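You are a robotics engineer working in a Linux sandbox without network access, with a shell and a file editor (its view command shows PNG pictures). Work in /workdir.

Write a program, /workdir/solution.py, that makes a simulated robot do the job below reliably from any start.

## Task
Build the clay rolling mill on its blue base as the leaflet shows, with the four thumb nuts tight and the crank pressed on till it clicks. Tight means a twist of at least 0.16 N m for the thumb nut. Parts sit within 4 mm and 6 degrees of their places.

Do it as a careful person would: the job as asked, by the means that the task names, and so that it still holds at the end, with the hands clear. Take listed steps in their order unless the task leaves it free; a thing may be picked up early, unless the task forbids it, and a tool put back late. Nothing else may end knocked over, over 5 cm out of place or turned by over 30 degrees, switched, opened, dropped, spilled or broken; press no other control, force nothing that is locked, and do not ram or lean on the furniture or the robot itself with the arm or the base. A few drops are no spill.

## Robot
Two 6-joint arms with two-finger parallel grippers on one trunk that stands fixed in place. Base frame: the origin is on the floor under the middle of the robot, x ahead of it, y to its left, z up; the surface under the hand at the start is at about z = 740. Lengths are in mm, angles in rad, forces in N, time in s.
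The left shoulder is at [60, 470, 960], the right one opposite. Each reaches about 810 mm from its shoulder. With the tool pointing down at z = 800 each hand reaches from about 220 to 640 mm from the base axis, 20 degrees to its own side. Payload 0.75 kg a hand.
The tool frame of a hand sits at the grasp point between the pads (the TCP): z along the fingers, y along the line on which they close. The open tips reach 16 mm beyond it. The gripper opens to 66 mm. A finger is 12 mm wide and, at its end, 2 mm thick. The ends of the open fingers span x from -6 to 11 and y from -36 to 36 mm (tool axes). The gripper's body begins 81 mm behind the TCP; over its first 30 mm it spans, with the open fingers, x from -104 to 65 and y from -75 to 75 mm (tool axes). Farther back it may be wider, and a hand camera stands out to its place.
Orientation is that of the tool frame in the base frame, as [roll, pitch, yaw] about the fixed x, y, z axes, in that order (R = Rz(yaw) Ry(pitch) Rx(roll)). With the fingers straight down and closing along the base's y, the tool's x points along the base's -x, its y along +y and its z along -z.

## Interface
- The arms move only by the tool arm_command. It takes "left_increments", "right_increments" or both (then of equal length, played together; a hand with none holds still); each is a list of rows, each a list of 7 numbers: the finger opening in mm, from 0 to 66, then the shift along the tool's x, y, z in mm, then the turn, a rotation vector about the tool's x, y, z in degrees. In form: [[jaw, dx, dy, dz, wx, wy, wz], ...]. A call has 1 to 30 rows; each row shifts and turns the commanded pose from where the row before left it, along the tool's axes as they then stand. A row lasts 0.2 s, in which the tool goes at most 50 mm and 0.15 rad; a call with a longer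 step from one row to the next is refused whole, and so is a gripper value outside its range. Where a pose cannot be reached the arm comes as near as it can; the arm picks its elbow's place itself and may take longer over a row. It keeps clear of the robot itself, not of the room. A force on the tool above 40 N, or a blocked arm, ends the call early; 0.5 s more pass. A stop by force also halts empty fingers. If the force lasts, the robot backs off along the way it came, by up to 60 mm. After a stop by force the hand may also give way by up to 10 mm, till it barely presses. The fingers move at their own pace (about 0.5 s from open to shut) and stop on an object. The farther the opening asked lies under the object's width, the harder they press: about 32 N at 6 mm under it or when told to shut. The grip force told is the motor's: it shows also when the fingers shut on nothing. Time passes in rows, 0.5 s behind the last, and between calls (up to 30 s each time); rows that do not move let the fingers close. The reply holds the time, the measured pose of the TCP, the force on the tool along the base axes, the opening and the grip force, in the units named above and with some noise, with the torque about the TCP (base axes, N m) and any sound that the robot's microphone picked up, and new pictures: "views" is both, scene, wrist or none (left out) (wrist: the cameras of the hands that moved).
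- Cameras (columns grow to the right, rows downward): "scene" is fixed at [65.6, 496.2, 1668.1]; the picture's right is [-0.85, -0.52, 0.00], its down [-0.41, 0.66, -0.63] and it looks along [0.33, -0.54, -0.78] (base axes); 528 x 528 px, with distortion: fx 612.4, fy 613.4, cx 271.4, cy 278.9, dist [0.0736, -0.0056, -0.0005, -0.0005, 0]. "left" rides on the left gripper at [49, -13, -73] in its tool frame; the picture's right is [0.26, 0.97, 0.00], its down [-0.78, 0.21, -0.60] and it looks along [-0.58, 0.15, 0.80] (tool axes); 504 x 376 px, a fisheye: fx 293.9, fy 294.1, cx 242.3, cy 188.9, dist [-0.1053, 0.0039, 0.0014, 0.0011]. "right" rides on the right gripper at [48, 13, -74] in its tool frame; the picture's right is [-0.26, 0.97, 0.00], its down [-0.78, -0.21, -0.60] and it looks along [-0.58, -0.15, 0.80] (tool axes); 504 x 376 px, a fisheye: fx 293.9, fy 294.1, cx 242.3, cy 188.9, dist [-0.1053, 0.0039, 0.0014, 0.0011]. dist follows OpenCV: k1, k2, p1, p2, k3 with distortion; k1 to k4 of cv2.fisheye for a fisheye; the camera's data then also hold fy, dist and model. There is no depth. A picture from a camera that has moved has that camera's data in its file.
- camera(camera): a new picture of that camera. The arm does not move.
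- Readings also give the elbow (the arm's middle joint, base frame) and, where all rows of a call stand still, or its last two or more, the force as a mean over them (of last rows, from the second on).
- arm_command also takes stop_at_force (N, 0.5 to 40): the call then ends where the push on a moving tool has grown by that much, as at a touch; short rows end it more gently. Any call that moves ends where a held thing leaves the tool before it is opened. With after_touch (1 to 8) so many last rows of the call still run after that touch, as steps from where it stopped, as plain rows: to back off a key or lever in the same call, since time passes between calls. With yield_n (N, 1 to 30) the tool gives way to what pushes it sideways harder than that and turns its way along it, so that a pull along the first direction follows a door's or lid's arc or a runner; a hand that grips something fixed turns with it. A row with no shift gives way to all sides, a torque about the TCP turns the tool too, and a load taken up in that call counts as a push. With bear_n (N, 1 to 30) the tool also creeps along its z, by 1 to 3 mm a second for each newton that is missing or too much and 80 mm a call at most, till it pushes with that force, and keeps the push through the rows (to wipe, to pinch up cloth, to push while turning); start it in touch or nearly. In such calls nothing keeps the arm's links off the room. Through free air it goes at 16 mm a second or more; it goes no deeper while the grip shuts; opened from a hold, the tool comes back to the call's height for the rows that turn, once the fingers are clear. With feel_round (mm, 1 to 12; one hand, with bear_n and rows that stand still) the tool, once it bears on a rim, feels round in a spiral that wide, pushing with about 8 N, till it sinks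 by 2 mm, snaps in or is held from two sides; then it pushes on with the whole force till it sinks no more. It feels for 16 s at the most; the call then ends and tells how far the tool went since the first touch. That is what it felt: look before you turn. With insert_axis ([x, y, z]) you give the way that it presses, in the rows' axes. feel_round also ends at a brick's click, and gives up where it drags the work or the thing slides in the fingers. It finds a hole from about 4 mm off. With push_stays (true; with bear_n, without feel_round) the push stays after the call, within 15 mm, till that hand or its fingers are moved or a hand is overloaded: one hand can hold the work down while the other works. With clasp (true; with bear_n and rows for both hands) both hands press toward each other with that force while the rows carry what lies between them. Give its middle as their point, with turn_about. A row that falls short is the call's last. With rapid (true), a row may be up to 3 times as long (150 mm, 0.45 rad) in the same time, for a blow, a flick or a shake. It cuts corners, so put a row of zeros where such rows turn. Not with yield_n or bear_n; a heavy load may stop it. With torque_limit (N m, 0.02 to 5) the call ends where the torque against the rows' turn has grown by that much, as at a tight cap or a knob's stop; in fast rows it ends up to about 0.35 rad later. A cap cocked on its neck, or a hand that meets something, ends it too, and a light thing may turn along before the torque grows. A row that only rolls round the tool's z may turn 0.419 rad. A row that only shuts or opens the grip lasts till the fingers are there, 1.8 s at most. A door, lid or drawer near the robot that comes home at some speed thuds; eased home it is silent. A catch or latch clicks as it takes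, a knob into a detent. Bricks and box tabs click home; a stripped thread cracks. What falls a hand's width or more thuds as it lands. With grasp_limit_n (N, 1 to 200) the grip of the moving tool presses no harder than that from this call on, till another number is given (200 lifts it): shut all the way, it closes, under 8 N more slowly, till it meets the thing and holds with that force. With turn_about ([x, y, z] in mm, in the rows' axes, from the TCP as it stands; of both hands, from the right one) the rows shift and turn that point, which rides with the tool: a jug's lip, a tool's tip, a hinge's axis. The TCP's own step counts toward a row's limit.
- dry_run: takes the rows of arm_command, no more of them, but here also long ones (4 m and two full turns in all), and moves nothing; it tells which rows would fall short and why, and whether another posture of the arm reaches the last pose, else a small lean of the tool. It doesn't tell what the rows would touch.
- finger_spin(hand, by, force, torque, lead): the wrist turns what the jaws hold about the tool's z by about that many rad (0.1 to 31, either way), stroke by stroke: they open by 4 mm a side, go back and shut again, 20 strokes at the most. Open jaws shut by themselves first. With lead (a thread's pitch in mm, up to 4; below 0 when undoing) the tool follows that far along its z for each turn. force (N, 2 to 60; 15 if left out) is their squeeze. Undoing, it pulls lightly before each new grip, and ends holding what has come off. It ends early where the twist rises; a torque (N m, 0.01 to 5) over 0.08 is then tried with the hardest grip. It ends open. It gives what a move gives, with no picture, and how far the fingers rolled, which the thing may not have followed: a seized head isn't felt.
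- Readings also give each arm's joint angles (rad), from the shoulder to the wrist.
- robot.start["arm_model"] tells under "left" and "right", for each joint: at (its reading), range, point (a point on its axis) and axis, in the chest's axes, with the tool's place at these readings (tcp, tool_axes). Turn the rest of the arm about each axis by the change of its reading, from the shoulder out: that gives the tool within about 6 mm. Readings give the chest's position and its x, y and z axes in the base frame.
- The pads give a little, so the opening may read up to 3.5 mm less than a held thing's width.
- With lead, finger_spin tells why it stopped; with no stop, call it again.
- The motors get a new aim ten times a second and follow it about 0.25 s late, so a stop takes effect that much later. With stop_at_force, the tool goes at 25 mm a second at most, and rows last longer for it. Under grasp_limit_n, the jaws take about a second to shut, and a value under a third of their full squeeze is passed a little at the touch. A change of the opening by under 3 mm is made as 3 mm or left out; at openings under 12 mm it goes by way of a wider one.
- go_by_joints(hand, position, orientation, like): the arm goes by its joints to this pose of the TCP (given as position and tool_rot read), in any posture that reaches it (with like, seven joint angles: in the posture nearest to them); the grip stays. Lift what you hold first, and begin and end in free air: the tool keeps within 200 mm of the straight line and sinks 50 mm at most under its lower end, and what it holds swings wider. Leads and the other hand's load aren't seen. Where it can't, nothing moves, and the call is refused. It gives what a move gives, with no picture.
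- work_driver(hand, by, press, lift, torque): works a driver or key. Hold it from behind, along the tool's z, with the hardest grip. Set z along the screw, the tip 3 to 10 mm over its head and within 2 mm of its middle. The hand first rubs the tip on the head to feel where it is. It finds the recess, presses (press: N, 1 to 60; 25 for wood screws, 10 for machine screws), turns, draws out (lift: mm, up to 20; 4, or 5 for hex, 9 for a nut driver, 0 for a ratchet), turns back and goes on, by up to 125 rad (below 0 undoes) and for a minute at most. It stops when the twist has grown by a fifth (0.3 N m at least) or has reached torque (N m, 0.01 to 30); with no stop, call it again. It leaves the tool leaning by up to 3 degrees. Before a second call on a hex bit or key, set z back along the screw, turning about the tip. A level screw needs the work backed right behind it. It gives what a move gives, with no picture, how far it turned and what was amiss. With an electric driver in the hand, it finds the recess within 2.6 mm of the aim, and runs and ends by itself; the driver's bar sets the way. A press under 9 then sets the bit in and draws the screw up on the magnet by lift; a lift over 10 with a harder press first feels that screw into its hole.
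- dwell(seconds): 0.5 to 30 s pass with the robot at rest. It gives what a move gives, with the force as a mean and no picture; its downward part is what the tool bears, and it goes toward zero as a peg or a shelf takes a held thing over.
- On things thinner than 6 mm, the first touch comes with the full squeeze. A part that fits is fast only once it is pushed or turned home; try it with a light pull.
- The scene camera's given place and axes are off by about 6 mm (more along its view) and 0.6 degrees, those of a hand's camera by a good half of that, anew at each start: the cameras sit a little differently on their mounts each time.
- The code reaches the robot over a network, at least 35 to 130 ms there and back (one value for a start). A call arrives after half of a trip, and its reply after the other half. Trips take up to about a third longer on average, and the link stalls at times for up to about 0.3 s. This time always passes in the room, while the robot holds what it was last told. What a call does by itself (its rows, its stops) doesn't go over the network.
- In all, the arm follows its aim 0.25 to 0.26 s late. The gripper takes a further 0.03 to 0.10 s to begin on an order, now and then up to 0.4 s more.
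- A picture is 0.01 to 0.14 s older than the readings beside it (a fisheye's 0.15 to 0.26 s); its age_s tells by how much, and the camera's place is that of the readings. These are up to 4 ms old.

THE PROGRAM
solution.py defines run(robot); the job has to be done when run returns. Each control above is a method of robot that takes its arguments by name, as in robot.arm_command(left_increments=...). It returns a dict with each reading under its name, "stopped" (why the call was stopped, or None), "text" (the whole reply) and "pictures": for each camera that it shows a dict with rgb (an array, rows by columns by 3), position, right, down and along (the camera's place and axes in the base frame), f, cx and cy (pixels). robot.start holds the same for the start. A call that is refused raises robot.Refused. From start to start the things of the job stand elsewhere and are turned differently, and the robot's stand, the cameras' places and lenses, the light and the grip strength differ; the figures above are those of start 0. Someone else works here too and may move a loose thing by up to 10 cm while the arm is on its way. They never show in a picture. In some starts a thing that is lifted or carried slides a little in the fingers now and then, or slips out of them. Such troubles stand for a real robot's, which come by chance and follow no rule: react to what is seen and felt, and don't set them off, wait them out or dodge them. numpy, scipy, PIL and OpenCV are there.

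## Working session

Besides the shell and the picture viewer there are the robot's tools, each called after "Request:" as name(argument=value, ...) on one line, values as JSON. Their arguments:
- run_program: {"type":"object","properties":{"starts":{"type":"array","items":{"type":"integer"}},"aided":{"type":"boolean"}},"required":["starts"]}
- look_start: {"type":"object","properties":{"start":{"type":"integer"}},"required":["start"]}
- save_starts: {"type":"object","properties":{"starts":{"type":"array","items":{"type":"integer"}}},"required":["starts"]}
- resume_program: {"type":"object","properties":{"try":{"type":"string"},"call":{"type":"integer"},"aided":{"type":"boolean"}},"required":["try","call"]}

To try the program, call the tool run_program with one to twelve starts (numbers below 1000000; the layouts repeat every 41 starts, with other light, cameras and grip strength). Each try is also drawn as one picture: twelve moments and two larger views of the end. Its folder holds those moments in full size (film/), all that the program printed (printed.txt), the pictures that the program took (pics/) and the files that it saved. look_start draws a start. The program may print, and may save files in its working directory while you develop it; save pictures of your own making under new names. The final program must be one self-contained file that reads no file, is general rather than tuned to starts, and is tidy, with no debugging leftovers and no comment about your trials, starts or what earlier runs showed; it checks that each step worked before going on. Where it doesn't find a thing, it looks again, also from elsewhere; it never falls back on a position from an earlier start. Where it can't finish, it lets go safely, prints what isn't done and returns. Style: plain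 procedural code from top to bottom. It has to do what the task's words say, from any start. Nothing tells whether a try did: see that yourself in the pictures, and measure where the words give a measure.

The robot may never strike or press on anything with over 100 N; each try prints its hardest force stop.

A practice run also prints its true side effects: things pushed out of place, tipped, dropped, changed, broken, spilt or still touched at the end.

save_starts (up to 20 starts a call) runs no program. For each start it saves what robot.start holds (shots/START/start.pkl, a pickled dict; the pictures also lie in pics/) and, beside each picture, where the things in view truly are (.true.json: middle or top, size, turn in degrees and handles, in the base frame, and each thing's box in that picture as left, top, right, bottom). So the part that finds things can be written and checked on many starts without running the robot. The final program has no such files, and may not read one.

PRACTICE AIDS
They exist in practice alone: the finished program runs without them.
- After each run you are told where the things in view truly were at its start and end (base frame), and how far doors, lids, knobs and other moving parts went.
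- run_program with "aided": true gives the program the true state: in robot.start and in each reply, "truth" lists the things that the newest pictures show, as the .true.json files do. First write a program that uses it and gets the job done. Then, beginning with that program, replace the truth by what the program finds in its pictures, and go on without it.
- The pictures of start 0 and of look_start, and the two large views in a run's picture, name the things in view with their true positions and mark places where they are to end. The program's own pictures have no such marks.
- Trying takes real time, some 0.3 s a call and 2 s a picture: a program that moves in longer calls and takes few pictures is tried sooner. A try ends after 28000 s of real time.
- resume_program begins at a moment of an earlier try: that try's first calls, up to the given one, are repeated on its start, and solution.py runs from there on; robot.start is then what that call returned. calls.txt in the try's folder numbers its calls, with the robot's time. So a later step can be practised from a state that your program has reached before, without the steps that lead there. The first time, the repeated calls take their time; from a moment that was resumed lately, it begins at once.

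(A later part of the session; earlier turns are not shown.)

```bash
cd /workdir; wc -l dev/src/*.py; cat dev/mk.sh; cat dev/tail.py; cat dev/x9.py
```

```text
    92 dev/src/a_geom.py
    83 dev/src/b_kin.py
   169 dev/src/c_move.py
   126 dev/src/d_kit.py
   603 dev/src/e_see.py
   105 dev/src/ef_fallen.py
   335 dev/src/f_plan.py
   164 dev/src/g_order.py
   245 dev/src/h_hands.py
   367 dev/src/i_task.py
  2289 total
#!/bin/bash
# mk.sh [try call [experiment.py]]
cd /workdir/dev; cat src/[a-y]*.py tail.py > ../solution.py
if [ -n "$1" ] && [ "$1" != "-" ]; then echo "RESUME=('$1',$2)" >> ../solution.py; else echo "RESUME=None" >> ../solution.py; fi
if [ -n "$3" ]; then cat $3 >> ../solution.py; fi
python3 -m py_compile ../solution.py


# ================================================================ DEV ONLY
import pickle, sys, time, os, traceback, functools
np.set_printoptions(suppress=True, linewidth=200, precision=1)
DEV = Record(calls=0, job=None, depth=0, t0=time.time(), clock=0, truth=[])
ALLKINDS = {k.name: k for k in KINDS + [REST]}
NAMES = {'rolling mill base': BASE, 'bearing block': BEARING, 'spacer block': SPACER, 'cap block': CAP, 'idle roller': IDLER, 'drive roller': DRIVER, 'feed board': BOARD, 'thumb nut': NUT, 'hand crank': CRANK, 'roller rest': REST}
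def say(*a):
    print(f'[{DEV.calls:4d}]' + '  ' * DEV.depth, *a, file=DEV.out, flush=True)
class Spy:
    def __init__(s, robot): s.r = robot; s.start = robot.start; s.Refused = robot.Refused
    def __getattr__(s, n):
        f = getattr(s.r, n)
        def g(**kw):
            DEV.calls += 1
            r = f(**kw); DEV.clock = r.get('clock', DEV.clock)
            if r.get('truth'): DEV.truth = r['truth']['things'] if isinstance(r['truth'], dict) else r['truth']
            extra = [l for l in r['text'].split('\n') if l.strip() and not l.startswith(('clock', 'left_', 'right_', 'chest', 'It is shown', 'picture', 'Picture'))]
            if (r.get('stopped') and 'torque grew' not in r['stopped']) or n != 'arm_command' or 'heard' in r['text']: say('!!', n, 'stopped:', str(r.get('stopped'))[:90], '|', ' / '.join(l for l in extra if not l.startswith(('stopped', 'left joints', 'right joints')))[:300])
            DEV.trace.append((DEV.calls, n, {k: v for k, v in kw.items() if 'incr' not in k}, dict({k: v for k, v in r.items() if k not in ('pictures', 'truth')}, cmd=[(a.command, a.way.copy()) for a in DEV.job.arms] if DEV.job else None, rows={k: len(v) for k, v in kw.items() if 'incr' in k})))
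            return r
        return g
class Pk(pickle.Pickler):
    def persistent_id(s, o):
        if isinstance(o, Spy): return 'robot'
        if isinstance(o, Record) and ALLKINDS.get(getattr(o, 'name', None)) is o: return o.name
class Up(pickle.Unpickler):
    def persistent_load(s, i): return DEV.robot if i == 'robot' else ALLKINDS[i]
def slim(job):
    j = Record(**vars(job)); j.reply = {k: v for k, v in job.reply.items() if k != 'pictures'}; return j
def checkpoint(job, label):
    with open(f'ck_{DEV.calls}.pkl', 'wb') as f: Pk(f).dump(slim(job))
    say('CHECKPOINT', label, f'clock {DEV.clock:.0f} real {time.time()-DEV.t0:.0f}')
def brief(v):
    if isinstance(v, Record):
        if hasattr(v, 'joints'): return v.name
        if hasattr(v, 'carrier'): return f'{v.kind.name}#{v.number}@{spot(v).round()}' + (f'up{place_of(v)[2,:3].round(1)}v{v.votes:.1f}' if v.strayed or place_of(v)[2,2] < .9 else '')
        if hasattr(v, 'entry'): return f'seat:{v.kind.name}{v.pose[:3,3]}'
        if hasattr(v, 'hold'): return f'way({v.arm.name} c{v.cost:.1f} lean{v.hold.lean} at{v.hold.tool[:3,3]} jaw{v.jaw})'
        if hasattr(v, 'take'): return f'move({brief(v.thing)} c{v.cost:.1f} to {v.goal[:3,3].round()})'
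        return ''
    if isinstance(v, np.ndarray): return str(v[:3, 3] if v.shape == (4, 4) else v if v.size < 8 else '')
    if isinstance(v, list): return '[' + ' '.join(map(brief, v[:3])) + ']'
    return f'{v:.1f}' if isinstance(v, float) else str(v)
def traced(name, ck=False, after=None, quiet=False):
    f = globals().get(name)
    if f is None: return
    def g(job, *a, **kw):
        DEV.job = job
        if ck and hasattr(job, 'reply') and not (name == 'fill_seat' and a[0].part is not None): checkpoint(job, name)
        if not quiet: say(name, *map(brief, a))
        DEV.depth += 1
        try: r = f(job, *a, **kw)
        except Trouble as t:
            if not hasattr(t, 'said'): say('TROUBLE', t); t.said = 1
            raise
        finally: DEV.depth -= 1
        if after: after(r, job, *a, **kw)
        elif r is not None and r is not True and r is not False: say(name, '->', brief(r))
        return r
    globals()[name] = g
def overlay(job, view, arm, sc=1.5):
    im = cv2.resize((255 * (view.lens['rgb'][:, :, ::-1] / 255.) ** .75).astype(np.uint8), None, fx=sc, fy=sc, interpolation=cv2.INTER_CUBIC)
    cam = inverse(true_pose(arm) @ arm.mount); sc_ = [(t, cam @ place_of(t)) for t in job.things]
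    for t, C in sc_:
        if C[2, 3] < -50 or norm(C[:3, 3]) > 420: continue
        e = outline(t.kind, inverse(C)[:3, 3]); e = e[in_sight(view, t.kind, C, e[:, :3], [(o.kind, inverse(D)) for o, D in sc_ if o is not t and norm(D[:3, 3] - C[:3, 3]) < 200])]
        if len(e):
            for q in project(view.lens, apply(C, e[:, :3])): cv2.circle(im, tuple(np.round(((q + .5) * sc - .5) * 4).astype(int)), 3, (255, 0, 255) if t.seen_at == job.looks else (0, 255, 255), -1, cv2.LINE_AA, 2)
    return im[::-1, ::-1]
def after_look(view, job, arm):
    cv2.imwrite(f'v{DEV.calls:04d}.jpg', overlay(job, view, arm), [1, 85])
    near = [(t, r) for t, r in view.fits if r.range < 230 or t is job.base]
    say('look', arm.name[0], f'gap{arm.gap:.1f}', ' '.join(f'{t.kind.name[:3]}{t.number}:{r.share:.1f}/{r.support:.1f}/s{r.surprise:.1f}' for t, r in near), *([f'HELD {"" if just_seen(job, arm.held) else "UNSEEN"}', to_step(arm.held.pose)[:3]] if arm.held else []))
def after_settle(r, job, arm, T, within=0.6, point=(0, 0, 0), *a, **kw):
    m = correction(arm, T, point, (1, 1, 1))[1]; say('settle', m[:3], m[3:] / DEG, 'F', np.array(job.reply[arm.name + '_contact_force']))
def after_lower(r, job, arm, T, *a, **kw):
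    m = correction(arm, T, (0, 0, 0), (1, 1, 1))[1]; say('feed', T[:3, 3], 'miss', m[:3], m[3:] / DEG, 'F', np.array(job.reply[arm.name + '_contact_force']))
def after_grip(r, job, arm, *a, **kw): say('grip', arm.name[0], a[0], 'gap', arm.gap, 'force', job.reply[arm.name + '_finger_force'])
_study = study
def study(job, arm, picture):
    if job.base is not None:
        with open(f's{DEV.calls:04d}.pkl', 'wb') as f: Pk(f).dump((slim(job), arm.name, picture, DEV.truth))
    return _study(job, arm, picture)
_refit = refit
def refit(job, view, arm, thing, *a):
    p, n = thing.pose, len(view.fits); _refit(job, view, arm, thing, *a)
    if len(view.fits) > n: say('refit', thing.kind.name, to_step(inverse(p) @ thing.pose) / [1, 1, 1, DEG, DEG, DEG], f'{view.fits[-1][1].support:.2f}')
_find_fallen, _try_guess = find_fallen, try_guess
def find_fallen(job, kind, p, shots):
    with open(f'f{DEV.calls:04d}.pkl', 'wb') as f: Pk(f).dump((slim(job), kind, p, [(a.name, {k: v for k, v in r.items() if k != 'pictures'}, v.lens, v.camera, v.colours[kind.colour], np.packbits(v.free)) for a, r, v in shots]))
    DEV.merits = []; n = job.count; _find_fallen(job, kind, p, shots); t = job.things[-1]
    say('FALLEN', kind.name, p.round(), brief(t) if t.number >= n else None, sorted(DEV.merits)[::-1][:4])
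def try_guess(job, kind, T, propped, shots, keep=False):
    m = _try_guess(job, kind, T, propped, shots, keep)
    if not keep: DEV.merits.append((round(float(m), 1), int(T[2, 2] * 10), int(propped)))
    return m
_forget = forget
def forget(job, thing):
    if job.base is not None and thing.seen and not thing.doubtful: say('FORGET', brief(thing))
    _forget(job, thing)
def dev_wrap():
    for n in ('bring_base_near', 'move_part', 'draw_base', 'fill_seat', 'fit_part', 'tighten', 'press_crank'): traced(n, True)
    traced('roll', after=lambda r, job, arm, *a, **kw: say('roll', r, round(arm.joints[5] / DEG, 1), 'tz', job.reply[arm.name + '_torque'][2]), quiet=True)
    for n in ('take', 'set_down', 'clear_hands', 'examine', 'lower_part', 'return_to_seat'): traced(n)
    def after_fit(r, job, arm, seat):
        t = seat.part; say('SEATED', seat.kind.name, 'seen', just_seen(job, t), to_step(inverse(seat.goal) @ t.pose) / [1, 1, 1, DEG, DEG, DEG])
    traced('fit_part', after=after_fit, quiet=True)
    traced('look', after=after_look, quiet=True); traced('settle', after=after_settle, quiet=True); traced('feed', after=after_lower, quiet=True); traced('grip', after=after_grip, quiet=True)
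_run, _begin, _survey = run, begin, survey
def run(robot):
    global begin, survey
    DEV.out = open('out.txt', 'w'); DEV.robot = Spy(robot); DEV.trace = []; dev_wrap()
    try:
        if RESUME:
            job = Up(open(f'/workdir/runs/{RESUME[0]}/ck_{RESUME[1]}.pkl', 'rb')).load(); DEV.calls = RESUME[1]
            for k, v in dict(route=None, last_place={}, clicked=False, fallen=None).items(): vars(job).setdefault(k, v)
            if 'left_position' in robot.start: note_reply(job, robot.start)
            for s_, n_ in zip(job.seats, make_seats()):
                for k in ('pose', 'entry', 'out'): setattr(s_, k, getattr(n_, k))
            for a_ in job.arms: vars(a_).setdefault('lead', np.zeros(6)); vars(a_).setdefault('sent', a_.command)
            for t_ in job.things:
                for k, v in dict(strayed=False, doubtful=False, shown=0.0, votes=vars(t_).get('long_end', 0.0)).items(): vars(t_).setdefault(k, v)
            for s_ in job.seats: vars(s_).setdefault('done', s_.part is not None)
            DEV.job = job
            begin, survey = (lambda r: job), (lambda j: True)
            if 'experiment' in globals(): return experiment(job)
        elif 'experiment' in globals():
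            job = begin(DEV.robot); DEV.job = job; survey(job); return experiment(job)
        _run(DEV.robot)
    except Exception:
        say(traceback.format_exc()); print('CRASH', traceback.format_exc()[-600:])
    finally:
        say('END', f'clock {DEV.clock:.0f} real {time.time()-DEV.t0:.0f}'); pickle.dump(DEV.trace, open('trace.pkl', 'wb'))
def experiment(job):
    rng=np.random.default_rng(int(abs(spot(job.base)[0])*100))
    def truth(kind,p):
        ts=[t for t in DEV.truth if NAMES.get(t['name']) is kind]
        return min(((round(norm(np.array(t['centre'])[:2]-p[:2])),t['centre'],t['yaw'],t['tilt']) for t in ts),default=None)
    persist(job,40,bring_base_near)
    for kind in (NUT,BOARD,CAP,BEARING,NUT,SPACER,BOARD,NUT,CAP,BEARING):
        try:
            empty_hands(job)
            cands=[t for t in loose(job,kind) if not stance_of(t).then]
            if not cands: continue
            thing=cands[rng.integers(len(cands))]
            takes=ways_to_take(job,thing,kind.holds)
            if not takes: continue
            way=takes[0];arm=way.arm
            free=free_table(job,obstacles(job,thing));ok=(GRID[:,0]>job.edge+70)&(GRID[:,0]<500)&(GRID[:,1]*arm.side>0)&(np.abs(GRID[:,1])<420)
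            p=GRID[np.argmax(np.minimum(free,70)*ok+rng.random(len(GRID)))]
            take(job,thing,way)
            for _ in range(50):
                a=rng.uniform(0,2*np.pi);T=pointing(p+Z*(rng.uniform(25,50)+(70 if kind is BOARD else 35)),rng.uniform(-90,90))
                T=spin(np.array([np.cos(a),np.sin(a),0])*rng.uniform(25,55)*DEG,T[:3,3])@T
                if strain(arm,T)<5 and clearance(job,T,50,obstacles(job),thing)>12: break
            travel(job,arm,T);say('DROP',kind.name,spot(thing),place_of(thing)[2,:3])
            forget(job,thing);arm.held=None;grip(job,arm,66);glide(job,arm,shift(Z*30)@T)
            n=kind.count-DEV.__dict__.get('lost'+kind.name,0)
            def step(job):
                try: search(job,kind,lambda:len(loose(job,kind))>=n)
                except Lost: DEV.__dict__['lost'+kind.name]=kind.count-n+1; raise
                for t in loose(job,kind):
                    if t.strayed or stance_of(t).then: say('STATE',brief(t),truth(kind,spot(t)))
                down=[t for t in loose(job,kind) if stance_of(t).then]
                if not down: return True
                way=way_to_raise(job,down[0],GRID[:0])
                if way.cost==np.inf: down[0].doubtful=True;raise Trouble('NO WAY')
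                move_part(job,way);say('MOVED',brief(way.thing),truth(kind,spot(way.thing)))
            persist(job,6,step)
        except Trouble as t: say('GAVE UP',t)
    clear_hands(job)
```

```bash
cd /workdir; cat dev/src/a_geom.py dev/src/b_kin.py dev/src/c_move.py
```

```text
"""Builds the clay rolling mill from its kit, in the order of the leaflet."""
from itertools import product
from types import SimpleNamespace as Record

import cv2
import numpy as np
from scipy.spatial.transform import Rotation

TABLE = 740.0
DEG = np.pi / 180
X, Y, Z = np.eye(3)
DOWN = np.diag([-1.0, 1.0, -1.0])


class Trouble(Exception):
    """A step did not work."""


class Lost(Trouble):
    """A thing is nowhere to be seen, so that it is of no use to try again."""


# ---------------------------------------------------------------- geometry

def norm(v):
    return float(np.linalg.norm(v))


def unit(v):
    return np.asarray(v, float) / (norm(v) + 1e-12)


def turn(v):
    return cv2.Rodrigues(np.array(v, float))[0]


def turn_vector(R):
    return cv2.Rodrigues(np.array(R, float))[0].ravel()


def frame(R=np.eye(3), p=(0, 0, 0)):
    T = np.eye(4)
    T[:3, :3], T[:3, 3] = R, p
    return T


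def shift(p):
    return frame(p=p)


def spin(v, about=(0, 0, 0)):
    R = turn(v)
    return frame(R, about - R @ about)


def inverse(T):
    return frame(T[:3, :3].T, -T[:3, :3].T @ T[:3, 3])


def apply(T, P):
    return np.asarray(P, float) @ T[:3, :3].T + T[:3, 3]


def from_step(v):
    return frame(turn(v[3:]), v[:3])


def to_step(T):
    """Shift and turn vector of a frame; exact also for very small turns."""
    R = T[:3, :3]
    w = np.array([R[2, 1] - R[1, 2], R[0, 2] - R[2, 0], R[1, 0] - R[0, 1]]) / 2
    return np.r_[T[:3, 3], w if np.trace(R) > 2.9999 else turn_vector(R)]


def apart(A, B):
    """Distance in mm and angle in degrees between two frames."""
    step = to_step(inverse(A) @ B)
    return norm(step[:3]), norm(step[3:]) / DEG


def between(A, B, share):
    return A @ from_step(share * to_step(inverse(A) @ B))


def heading(T):
    return np.arctan2(T[1, 0], T[0, 0])


def pointing(p, yaw=0.0, lean=0.0, roll=0.0):
    """Tool frame at p whose fingers lean from straight down toward the bearing yaw."""
    return frame(turn(Z * yaw * DEG) @ turn(-Y * lean * DEG) @ DOWN @ turn(Z * roll * DEG), p)


# ---------------------------------------------------------------- arm kinematics

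JOINT_LOW = np.array([-2.9, -1.55, 0.12, -3.03, 0.08, -3.03])
JOINT_HIGH = np.array([2.9, 1.412, 2.88, 3.03, 2.18, 3.03])
# Spread of an arm's own errors: joint zeros, sag under weight, stand, tool, link lengths, and a passing rest.
ARM_SPREAD = np.r_[np.array([1.5, 1.4, 1.5, 3.5, 1.8, 2.8, 0.5, 0.7, 2, 2]) * DEG, [4] * 3, [0.7 * DEG] * 2,
                   [2.5] * 3, [0.7 * DEG] * 2, [2] * 2, [0.5] * 3, [0.15 * DEG] * 3]


def make_arm(start, name):
    model = start["arm_model"][name]
    shoulder, elbow, wrist = (np.array(model["point"][j]) for j in (1, 3, 5))
    arm = Record(name=name, kind=None, grey=np.full(3, 130.0), knows_grey=False, knows_base=False, slopes=None,
                 side=1 if name == "left" else -1, jaw=66.0, held=None, way=np.zeros(6), lead=np.zeros(6),
                 shoulder=shoulder + start["chest position"], errors=np.zeros(len(ARM_SPREAD)),
                 links=np.array([norm(elbow - shoulder), norm(wrist - elbow), norm(model["tcp"] - wrist)]))
    take_readings(arm, start)
    arm.command = arm.sent = arm.faded_at = arm.read
    return arm


def take_readings(arm, reply):
    roll, pitch, yaw = reply[arm.name + "_tool_rot"]
    arm.read = frame(turn(Z * yaw) @ turn(Y * pitch) @ turn(X * roll), reply[arm.name + "_position"])
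    arm.joints = joints_of(arm, arm.read)
    arm.gap = reply[arm.name + "_finger_gap"]


def reach(arm, T):
    """Distance from the shoulder to the wrist."""
    return norm(T[:3, 3] - arm.links[2] * T[:3, 2] - arm.shoulder)


def joints_of(arm, T):
    upper, lower, hand = arm.links
    w = T[:3, 3] - hand * T[:3, 2] - arm.shoulder
    bend = np.arccos(np.clip((w @ w - upper ** 2 - lower ** 2) / (2 * upper * lower), -1, 1))
    tilt = np.arctan2(np.hypot(w[0], w[1]), w[2]) - np.arctan2(lower * np.sin(bend), upper + lower * np.cos(bend))
    waist = np.arctan2(w[1], w[0])
    R = (turn(Z * waist) @ turn(Y * (tilt + bend))).T @ T[:3, :3]
    return np.array([waist, tilt, bend, np.arctan2(R[1, 2], R[0, 2]), np.arccos(np.clip(R[2, 2], -1, 1)),
                     np.arctan2(R[2, 1], -R[2, 0])])


def chain(q, links):
    """Joint axes, points on them, and the tool frame, all from the shoulder."""
    R, p, axes, points = np.eye(3), np.zeros(3), [], []
    for axis, angle, length in zip((Z, Y, Y, Z, Y, Z), q, (0, links[0], links[1], 0, 0, links[2])):
        axes.append(R @ axis)
        points.append(p)
        R = R @ turn(axis * angle)
        p = p + R[:, 2] * length
    return np.array(axes), np.array(points), frame(R, p)


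def pose_of(arm, q):
    """The tool's pose as the motors reckon it."""
    return shift(arm.shoulder) @ chain(q, arm.links)[2]


def true_pose(arm, q=None, errors=None):
    """The tool's pose with the errors that the pictures have shown so far."""
    q = arm.joints if q is None else q
    e = arm.errors if errors is None else errors
    axes, points, T = chain(q, arm.links)
    masses = np.array([points[2] / 2, (points[2] + points[4]) / 2, T[:3, 3] - 110 * T[:3, 2]])
    angles = q + e[:6]
    for k, (j, first) in enumerate(((1, 0), (2, 1), (3, 2), (4, 2))):
        lever = np.array([0.008, 0.007, 0.009])[first:] @ (masses[first:] - points[j])
        angles[j] += e[6 + k] * (lever[0] * axes[j, 1] - lever[1] * axes[j, 0])
    T = chain(angles, arm.links + np.r_[e[20:22], 0])[2]
    return frame(turn([e[13], e[14], 0]), arm.shoulder + e[10:13]) @ T @ from_step(np.r_[e[15:20], 0] + e[22:])


def joints_for(arm, T):
    """The joint readings at which the tool truly stands at T."""
    goal = T
    for _ in range(5):
        q = joints_of(arm, goal)
        goal = pose_of(arm, q) @ inverse(true_pose(arm, q)) @ T
    return joints_of(arm, goal)


# ---------------------------------------------------------------- moving the soft arms

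# Friction lets a joint trail its aim by PLAY; weight pulls it off by about DROOP.
PLAY = np.array([0.14, 1.3, 0.3, 0.22, 0.25, 0.22]) * DEG
DROOP = np.array([0, -0.55, 0.2, 0, -0.15, 0]) * DEG
STIFFNESS = np.array([2850, 4100, 5000, 1260, 3300, 200]) / DEG  # N mm per rad


def rows_for(arm, aims):
    rows = []
    for q in aims:
        T = pose_of(arm, np.clip(q, JOINT_LOW, JOINT_HIGH))
        step = to_step(inverse(arm.command) @ T)
        pieces = int(max(norm(step[:3]) / 48, norm(step[3:]) / 0.145)) + 1
        for k in range(pieces):
            part = between(arm.command, T, 1 / (pieces - k))
            step = to_step(inverse(arm.command) @ part)
            rows.append([float(v) for v in np.r_[arm.jaw, step[:3], step[3:] / DEG]])
            arm.command = part
    return rows


def note_reply(job, reply):
    for arm in job.arms:
        take_readings(arm, reply)
    job.reply = reply
    job.clicked |= any(sound in str(reply.get("heard")) for sound in ("snap", "click"))


def near_width(arm, width):
    return -4.5 < arm.gap - width < 2.5


def send(job, moves, **options):
    """Sends rows for one arm or both. Tells whether they ran to their end."""
    try:
        note_reply(job, job.robot.arm_command(**{arm.name + "_increments": rows for arm, rows in moves}, **options))
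    except job.robot.Refused as refusal:
        for arm, _ in moves:
            arm.command = arm.sent
        raise Trouble(f"a move was refused: {refusal}")
    for arm, _ in moves:
        if job.reply["stopped"]:
            arm.command = arm.read
        elif arm.name + " hand out of reach" in job.reply["text"]:
            arm.command = pose_of(arm, aims_along(arm, [arm.joints])[0])
        arm.sent = arm.command
        if arm.held is not None and arm.jaw == 0 and arm.gap < arm.width - 4.5:
            thing, job.fallen = arm.held, arm.held.kind
            forget(job, thing)
            arm.held = None
            raise Trouble(f"the {thing.kind.name} slipped out of the fingers")
    return not job.reply["stopped"] and "out of reach" not in job.reply["text"]


def play(job, moves, **options):
    """Plays joint aims for one arm or both. Tells whether they ran to their end."""
    moves = [(arm, rows_for(arm, aims)) for arm, aims in moves]
    count = max(len(rows) for _, rows in moves)
    for arm, rows in moves:
        rows += [[arm.jaw, 0, 0, 0, 0, 0, 0]] * (count - len(rows))
    return all(send(job, [(arm, rows[k:k + 30]) for arm, rows in moves], **options) for k in range(0, count, 30))


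def aims_along(arm, path):
    """Aims that lead each joint by its friction, so that the arm itself keeps to the path."""
    aims, last = [], arm.joints
    for q in path:
        arm.way = np.where(np.abs(q - last) > 0.02 * DEG, np.sign(q - last), arm.way)
        aims.append(q + DROOP + arm.lead + PLAY * arm.way)
        last = q
    return aims


def paced(arm, path, pace):
    """Takes points from a joint path, pace mm apart, with a soft start and end."""
    path = np.array([arm.joints, *path])
    poses = [pose_of(arm, q) for q in path]
    steps = [apart(a, b) for a, b in zip(poses, poses[1:])]
    way = np.r_[0, np.cumsum([max(mm / pace, degrees / min(7.5, pace / 3), 1e-6) for mm, degrees in steps])]
    count = int(way[-1]) + (3 if way[-1] > 1.5 else 1)
    speed = np.minimum(np.minimum(np.arange(count), np.arange(count)[::-1]) * 0.35 + 0.35, 1)
    marks = np.cumsum(speed) / speed.sum() * way[-1]
    return np.array([np.interp(marks, way, path[:, j]) for j in range(6)]).T


def joints_along(arm, poses):
    """Joint readings for these poses. A wrist joint that would pass its end stays there."""
    return list(np.clip(np.unwrap([joints_for(arm, T) for T in poses], axis=0), JOINT_LOW, JOINT_HIGH))


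def straight(arm, A, B):
    count = int(max(apart(A, B)[0] / 12, apart(A, B)[1] / 4)) + 1
    return joints_along(arm, [between(A, B, k / count) for k in range(count + 1)])[1:]


def follow(job, arm, path, pace=35.0, free=True, **options):
    """Moves along a joint path. In free air, what the joints fall short by is added to their later aims."""
    ended = play(job, [(arm, aims_along(arm, paced(arm, path, pace)))], **options)
    if ended and free:
        arm.lead = np.clip(arm.lead + 0.6 * np.clip(path[-1] - arm.joints, -0.8 * DEG, 0.8 * DEG), -DEG, DEG)
    return ended


def glide(job, arm, T, pace=15.0, **options):
    """Moves the tool on a straight line to its true pose T."""
    return follow(job, arm, straight(arm, true_pose(arm), T), pace, **options)


def rest(job, arm, **options):
    return play(job, [(arm, [joints_of(arm, arm.command)])], **options)


def grip(job, arm, opening, **options):
    arm.jaw = float(np.clip(opening, 0, 66))
    rest(job, arm, **options)


def roll(job, arm, to, step=0.4, **options):
    """Turns the last joint alone, to this angle. Tells whether it got there."""
    angle = to - joints_of(arm, arm.command)[5]
    count = int(abs(angle) / step) + 1
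    arm.command = arm.command @ spin(Z * angle)
    return send(job, [(arm, [[arm.jaw, 0, 0, 0, 0, 0, float(angle / count / DEG)]] * count)], **options)


def correction(arm, T, point, slack):
    """The joint step that best brings the tool to T, judged at a point of the tool."""
    now = true_pose(arm)
    axes, points, _ = chain(arm.joints, arm.links)
    at = apply(now, point)
    J = np.c_[np.cross(axes, at - arm.shoulder - points), axes].T
    miss = np.r_[apply(T, point) - at, turn_vector(T[:3, :3] @ now[:3, :3].T)]
    weight = 1 / np.r_[slack, [0.5 * DEG] * 3]
    A = J * weight[:, None]
    ease = np.array([2, 0.2, 0.4, 0.15, 0.15, 0.5]) * DEG
    return np.linalg.solve(A.T @ A + np.diag(ease ** -2), A.T @ (weight * miss)), miss


def nudge(job, arm, step, stuck=0):
    """Moves the joints by a small step. One that turns round, or that is stuck, has its friction to overcome first."""
    step = step * min(1, 6 * DEG / (np.abs(step).max() + 1e-9))
    active = np.abs(step) > np.array([0.03, 0.12, 0.07, 0.12, 0.12, 0.15]) * DEG
    way = np.where(active, np.sign(step), arm.way)
    friction = PLAY * np.where(way != arm.way, [1, 1.7, 1, 1, 1, 1], stuck * np.array([0, 0.2, 0, 0, 0, 0]))
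    arm.way = way
    return play(job, [(arm, [joints_of(arm, arm.command) + active * (0.9 * step + way * friction)])])


def settle(job, arm, T, within=0.6, point=(0, 0, 0), slack=(0.4, 0.4, 1.0), tries=8):
    """Corrects the aim from the readings till the tool stands at T in free air. Tells by how much it is still off."""
    stuck = 0
    for left in range(tries, -1, -1):
        step, miss = correction(arm, T, point, slack)
        near = norm(miss[:3] / slack) * min(slack) < within and norm(miss[3:]) < (0.5 + 0.5 * within) * DEG
        before = arm.joints
        if near or left == 0 or not nudge(job, arm, step, stuck):
            return norm(miss[:3])
        stuck = np.sign(step) * (arm.joints - before) < 0.1 * DEG


def push(job, arm, T, point, force):
    """Aims beyond T, for each joint by as much as it gives way when that point of the tool bears this force."""
    q = joints_for(arm, T)
    axes, points, tool = chain(q, arm.links)
    give = np.cross(axes, apply(tool, point) - points) @ force / STIFFNESS
    arm.way = np.sign(give)
    return play(job, [(arm, [q + DROOP + arm.lead + give + PLAY * arm.way * [1, 0, 0, 1, 1, 1]] * 2)])
```

```bash
cd /workdir; cat dev/src/d_kit.py dev/src/ef_fallen.py
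```

```text
# ---------------------------------------------------------------- the kit's shapes

def box(x, y, z, colour=None):
    low, high = np.array([x, y, z], float).T
    return Record(form="box", a=low, b=high, colour=colour)


def rod(a, b, r, colour=None):
    return Record(form="rod", a=np.array(a, float), b=np.array(b, float), r=r, colour=colour)


def across(n):
    u = unit(np.cross(n, X if abs(n[0]) < 0.8 else Y))
    return u, np.cross(n, u)


def line(a, b, gap=3.0):
    """Points on an edge, each with the edge's direction."""
    a, b = np.array(a, float), np.array(b, float)
    count = max(2, round(norm(b - a) / gap))
    return np.c_[a + (np.arange(count)[:, None] + 0.5) / count * (b - a), np.tile(unit(b - a), (count, 1))]


def ring(centre, n, r, gap=3.0):
    u, v = across(n)
    angle = np.linspace(0, 2 * np.pi, max(12, int(6.3 * r / gap)), endpoint=False)[:, None]
    return np.c_[centre + r * (np.cos(angle) * u + np.sin(angle) * v), np.cos(angle) * v - np.sin(angle) * u]


def edges_of(solid):
    if solid.form == "rod":
        return np.vstack([ring(end, unit(solid.b - solid.a), solid.r) for end in (solid.a, solid.b)])
    corners = [np.where(high, solid.b, solid.a) for high in product((0, 1), repeat=3)]
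    return np.vstack([line(corners[k], corners[k | bit]) for k in range(8) for bit in (1, 2, 4) if not k & bit])


def skin_of(solid, gap=5.0):
    """Points on the faces of a solid."""
    if solid.form == "rod":
        n = unit(solid.b - solid.a)
        rings = [ring(c, n, solid.r, gap) for c in line(solid.a, solid.b, gap)[:, :3]]
        rings += [ring(c, n, 0.7 * solid.r, gap) for c in (solid.a, solid.b)]
        return np.vstack(rings)[:, :3]
    marks = [line(X * a, X * b, gap)[:, 0] for a, b in zip(solid.a, solid.b)]
    return np.array([p for k in range(3) for p in product(*marks[:k], (solid.a[k], solid.b[k]), *marks[k + 1:])])


def distance(solids, P):
    """Distance of each point from the nearest of the solids; below zero inside."""
    nearest = np.full(len(P), 1e3)
    for s in solids:
        if s.form == "box":
            out = np.maximum(s.a - P, P - s.b)
        else:
            n, Q = unit(s.b - s.a), P - (s.a + s.b) / 2
            out = np.c_[np.abs(Q @ n) - norm(s.b - s.a) / 2, np.linalg.norm(Q - np.outer(Q @ n, n), axis=1) - s.r]
        nearest = np.minimum(nearest, np.linalg.norm(np.maximum(out, 0), axis=1) + np.minimum(out.max(1), 0))
    return nearest


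def make_kind(name, count, solids, marks=(), lies=0.0, period=np.pi):
    """marks: edges of holes; lies: height of its origin when at rest; period: turn after which it looks alike."""
    kind = Record(name=name, count=count, solids=solids, lies=lies, period=period, telltale=None)
    kind.rims = [edges_of(s)[:, :3] for s in solids]
    kind.edges = np.vstack([edges_of(s) for s in solids] + list(marks))
    skins = [skin_of(s) for s in solids]
    kind.skin = np.vstack(skins)
    kind.paint = np.concatenate([[s.colour or ""] * len(p) for s, p in zip(solids, skins)])
    kind.cloud = np.vstack(kind.rims + skins)
    kind.middle = (kind.cloud.min(0) + kind.cloud.max(0)) / 2
    kind.radius = np.linalg.norm(kind.cloud - kind.middle, axis=1).max()
    kind.colour = solids[0].colour
    return kind


PLATE, STUD_TOP, STUD_X, STUD_Y, POCKET_X = 16.0, 126.0, 27.0, 66.2, 45.0
PAIR = (-1, 1)


def make_block(name, height, colour, groove=None):
    """groove: the height of the groove for a roller's journal, if only the top or the bottom has one."""
    holes = [ring(np.array([s * STUD_X, 0, height]), Z, 4.8, 2) for s in PAIR]
    kind = make_kind(name, 2, [box((-39, 39), (-10, 10), (0.9, height), colour)], holes)
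    if groove is not None:
        arcs = np.vstack([ring(np.array([0, s * 10, groove]), Y, 5.3, 1) for s in PAIR])
        kind.telltale = Record(edges=arcs[np.abs(arcs[:, 2] - height / 2) < height / 2 - 2], solids=[])
        kind.twin = spin(X * np.pi, Z * height / 2)
    return kind


def make_roller(name, journal, colour):
    solids = [rod((0, -54.5, 0), (0, 54.5, 0), 16, colour), rod((0, 0.6 - journal, 0), (0, 77.4, 0), 4.9)]
    return make_kind(name, 1, solids, lies=22.0, period=np.pi if journal == 78 else 2 * np.pi)


POCKET = [(-10.6, -30.7), (10.6, -30.7), (10.6, 30.7), (-10.6, 30.7)]
BASE = make_kind("base", 1, [box((-75, 75), (-90, 90), (3, PLATE), "blue")] + [
    rod((s * STUD_X, t * STUD_Y, PLATE), (s * STUD_X, t * STUD_Y, STUD_TOP - 3), 3.8) for s in PAIR for t in PAIR], [
    line((s * POCKET_X + a[0], a[1], PLATE), (s * POCKET_X + b[0], b[1], PLATE))
    for s in PAIR for a, b in zip(POCKET, POCKET[1:] + POCKET)])
BEARING = make_block("bearing block", 30, "black", groove=30)
SPACER = make_block("spacer", 37, "red")
CAP = make_block("cap", 30, "yellow", groove=0)
IDLER = make_roller("idle roller", 78, "white")
DRIVER = make_roller("drive roller", 98, "green")
DRIVER.telltale, DRIVER.twin = Record(edges=np.zeros((0, 6)), solids=[rod(Y * -83, Y * -96, 4.8)]), spin(Z * np.pi)
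BOARD = make_kind("feed board", 2, [
    box((-26, 26), (-52, 52), (49, 54), "wood"), box((-9.5, 9.5), (-29.5, 29.5), (0, 49), "wood"),
    box((-26, 26), (-52, -44.3), (54, 70), "wood"), box((-26, 26), (44.3, 52), (54, 70), "wood")])
NUT = make_kind("thumb nut", 4, [rod(Z * 6.5, Z * 17.8, 12.5, "yellow"), rod(Z * 0.9, Z * 6.5, 8.3, "yellow")],
                [ring(Z * 17.8, Z, 4, 2)], period=0.1)
CRANK = make_kind("crank", 1, [
    rod((45.5, -24.5, 0), (45.5, -52.5, 0), 10.2, "orange"), rod((0, -0.4, 0), (0, -16, 0), 10.8, "black"),
    box((-9.5, 55), (-23.6, -16.3), (-9.3, 9.3), "black")], [ring(np.zeros(3), Y, 5.5, 2)], lies=11.0, period=2 * np.pi)
KINDS = [BASE, BOARD, DRIVER, IDLER, SPACER, CAP, CRANK, BEARING, NUT]
# The wooden rest is placed from the rollers that lie on it.
REST = make_kind("roller rest", 1, [box((-57, 57), (-36, 36), (0, 6), "wood"),
                                    *(box((-55, 55), y, (6, 12), "wood") for y in ((-36, -25), (25, 36)))])

# One finger, from its pad outward, as two convex pieces.
FINGER = [np.array([(9.5, -0.5, 17.5), (-2, -0.5, 17.5), (9.5, 2.5, 17.5), (-28, 6, -56), (-28, 24, -56),
                    (19, 0, -38), (20.5, 26, -38)]),
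          np.array([(x, y, z) for y in (3.5, 25.5) for x, z in (
              (19, -36), (24.5, -39.5), (27, -46), (26.5, -53), (23, -75), (-28, -75), (-28, -55))])]



# ---------------------------------------------------------------- things that have fallen

def stray_colour(job, view, kind):
    """Where a picture shows a kind's colour that no known thing accounts for, and where known things cover it."""
    own, covered = np.zeros((2, *view.free.shape), bool)
    for thing in job.things:
        own |= silhouette(view, thing.kind, inverse(view.camera) @ place_of(thing), kind.colour)
        covered |= silhouette(view, thing.kind, inverse(view.camera) @ place_of(thing))
    colour = (view.colours[kind.colour] & view.free & ~grow(own, 3)).astype(np.uint8)
    return cv2.morphologyEx(colour, cv2.MORPH_OPEN, np.ones((3, 3))) > 0, covered | ~view.free


def stray_places(job, view, kind):
    """The places on the table where such patches show that are about as large as a thing of this kind."""
    _, _, stats, centres = cv2.connectedComponentsWithStats(stray_colour(job, view, kind)[0].astype(np.uint8))
    places = []
    for area, uv in zip(stats[1:, cv2.CC_STAT_AREA], centres[1:]):
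        p = on_plane(view, uv, TABLE + 15)
        far = norm(p - view.camera[:3, 3])
        fitting = 0.2 < area * (far / view.lens["f"] / kind.radius) ** 2 < 6
        on_table = job.bare[np.linalg.norm(GRID - p, axis=1) < 40].any() or norm(p - spot(job.base)) < 130
        if fitting and far < 450 and on_table and abs(p[1]) < 500 and in_work_area(job, p[None]):
            places.append(p)
    return places


def colour_votes(views, P):
    """For each point, how far the pictures agree that it belongs to a stray patch."""
    return sum(pixels(view.votes, project(view.lens, apply(inverse(view.camera), P.reshape(-1, 3))))
               for view in views).reshape(P.shape[:-1])


def fall_guesses(kind, p, views):
    """Poses near p that lie within the stray patches: for each stance some flat on the table and some propped up."""
    space = np.array(list(product(range(-70, 71, 4), range(-70, 71, 4), range(2, 130, 4)))) + [*p[:2], TABLE]
    votes = colour_votes(views, space)
    best = space[np.argmax(votes - np.linalg.norm(space - p, axis=1) / 150)]
    centre = np.vstack([best, space[(votes > 1.5) & (np.linalg.norm(space - best, axis=1) < 1.5 * kind.radius)]]).mean(0)
    skin = kind.skin[kind.paint == kind.colour]
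    middle, random, guesses = skin.mean(0), np.random.default_rng(0), []
    skin = random.choice(skin - middle, 90)
    for stance, propped in product(kind.stances, (False, True)):
        R = np.array([turn(Z * yaw) @ stance.pose[:3, :3] for yaw in np.arange(0, stance.period, 24 * DEG)])
        c = np.tile([*centre[:2], centre[2] if propped else TABLE + apply(stance.pose, middle)[2]], (len(R), 1))
        for spread in np.geomspace(9, 0.7, 18):
            steps = spread * random.normal(size=(len(R), 14, 6)) * [1, 1, propped, 0.6 * propped, 0.6 * propped, 1]
            steps[:, 0] = 0
            turns = Rotation.from_rotvec(steps[..., 3:].reshape(-1, 3) / max(kind.radius, 40)).as_matrix()
            R, c = turns.reshape(len(R), -1, 3, 3) @ R[:, None], c[:, None] + steps[..., :3]
            P = skin @ R.swapaxes(2, 3) + c[:, :, None]
            score = colour_votes(views, P).mean(2) - np.maximum(0, TABLE - P[..., 2].min(2)) / 10
            R, c, score = (a[np.arange(len(a)), score.argmax(1)] for a in (R, c, score))
        guesses += [(frame(R[k], c[k]) @ shift(-middle), propped) for k in np.argsort(-score)[:3]]
    return guesses


def likeness(view, kind, result):
    """How well a fit explains a picture: by its edges, and by the stray patch that it covers."""
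    shape = silhouette(view, kind, result.C, kind.colour) & (view.votes != 0)
    patch = (view.votes > 0) & grow(shape, 8)
    return result.support + result.agreement + 2 * (shape & patch).sum() / max(1, (shape | patch).sum())


def try_guess(job, kind, T, propped, shots, keep=False):
    """Fits a new thing at T to several pictures, and tells how well that went. Unless it is kept, nothing changes."""
    before = job.doubt, [arm.errors for arm in job.arms], [thing.pose for thing in job.things]
    thing, merits = add_thing(job, kind, T, 3, 5), [0.0]
    loosen(job, thing, (0, 0, 3 * propped), (6 * propped, 6 * propped, 0))
    for arm, reply, view in shots:
        take_readings(arm, reply)
        arm.slopes = None
        result = fit(job, view, arm, thing)
        if convincing(result):
            merits.append(likeness(view, kind, result) - 0.12 * propped)
            if keep:
                accept(job, view, arm, thing, result)
            else:
                commit(job, absorb(job, arm, thing, result, np.zeros(len(job.doubt))))
    if not keep:
        forget(job, thing)
        job.doubt = before[0]
        for arm, errors in zip(job.arms, before[1]):
            arm.errors, arm.slopes = errors, None
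        for other, pose in zip(job.things, before[2]):
            other.pose = pose
    return sum(merits)


def find_fallen(job, kind, p, shots):
    """Finds out afresh, from several close pictures, how a thing near p lies: on any side, and on anything."""
    for thing in of_kind(job, kind):
        if thing.carrier is None and (thing.doubtful or thing.missed) and norm(middle_of(thing) - p) < 30 + kind.radius:
            forget(job, thing)
    for _, _, view in shots:
        colour, covered = stray_colour(job, view, kind)
        away = cv2.distanceTransform((~colour).astype(np.uint8), cv2.DIST_L2, 3)
        view.votes = np.where(colour, 1, np.where(covered, 0, -np.minimum(away / 5, 2)))
    tried = [(try_guess(job, kind, *guess, shots), guess) for guess in fall_guesses(kind, p, [view for _, _, view in shots])]
    merit, guess = max(tried, key=lambda t: t[0])
    if merit > 5:
        try_guess(job, kind, *guess, shots, keep=True)
        job.things[-1].doubtful = False
    note_reply(job, job.reply)
```

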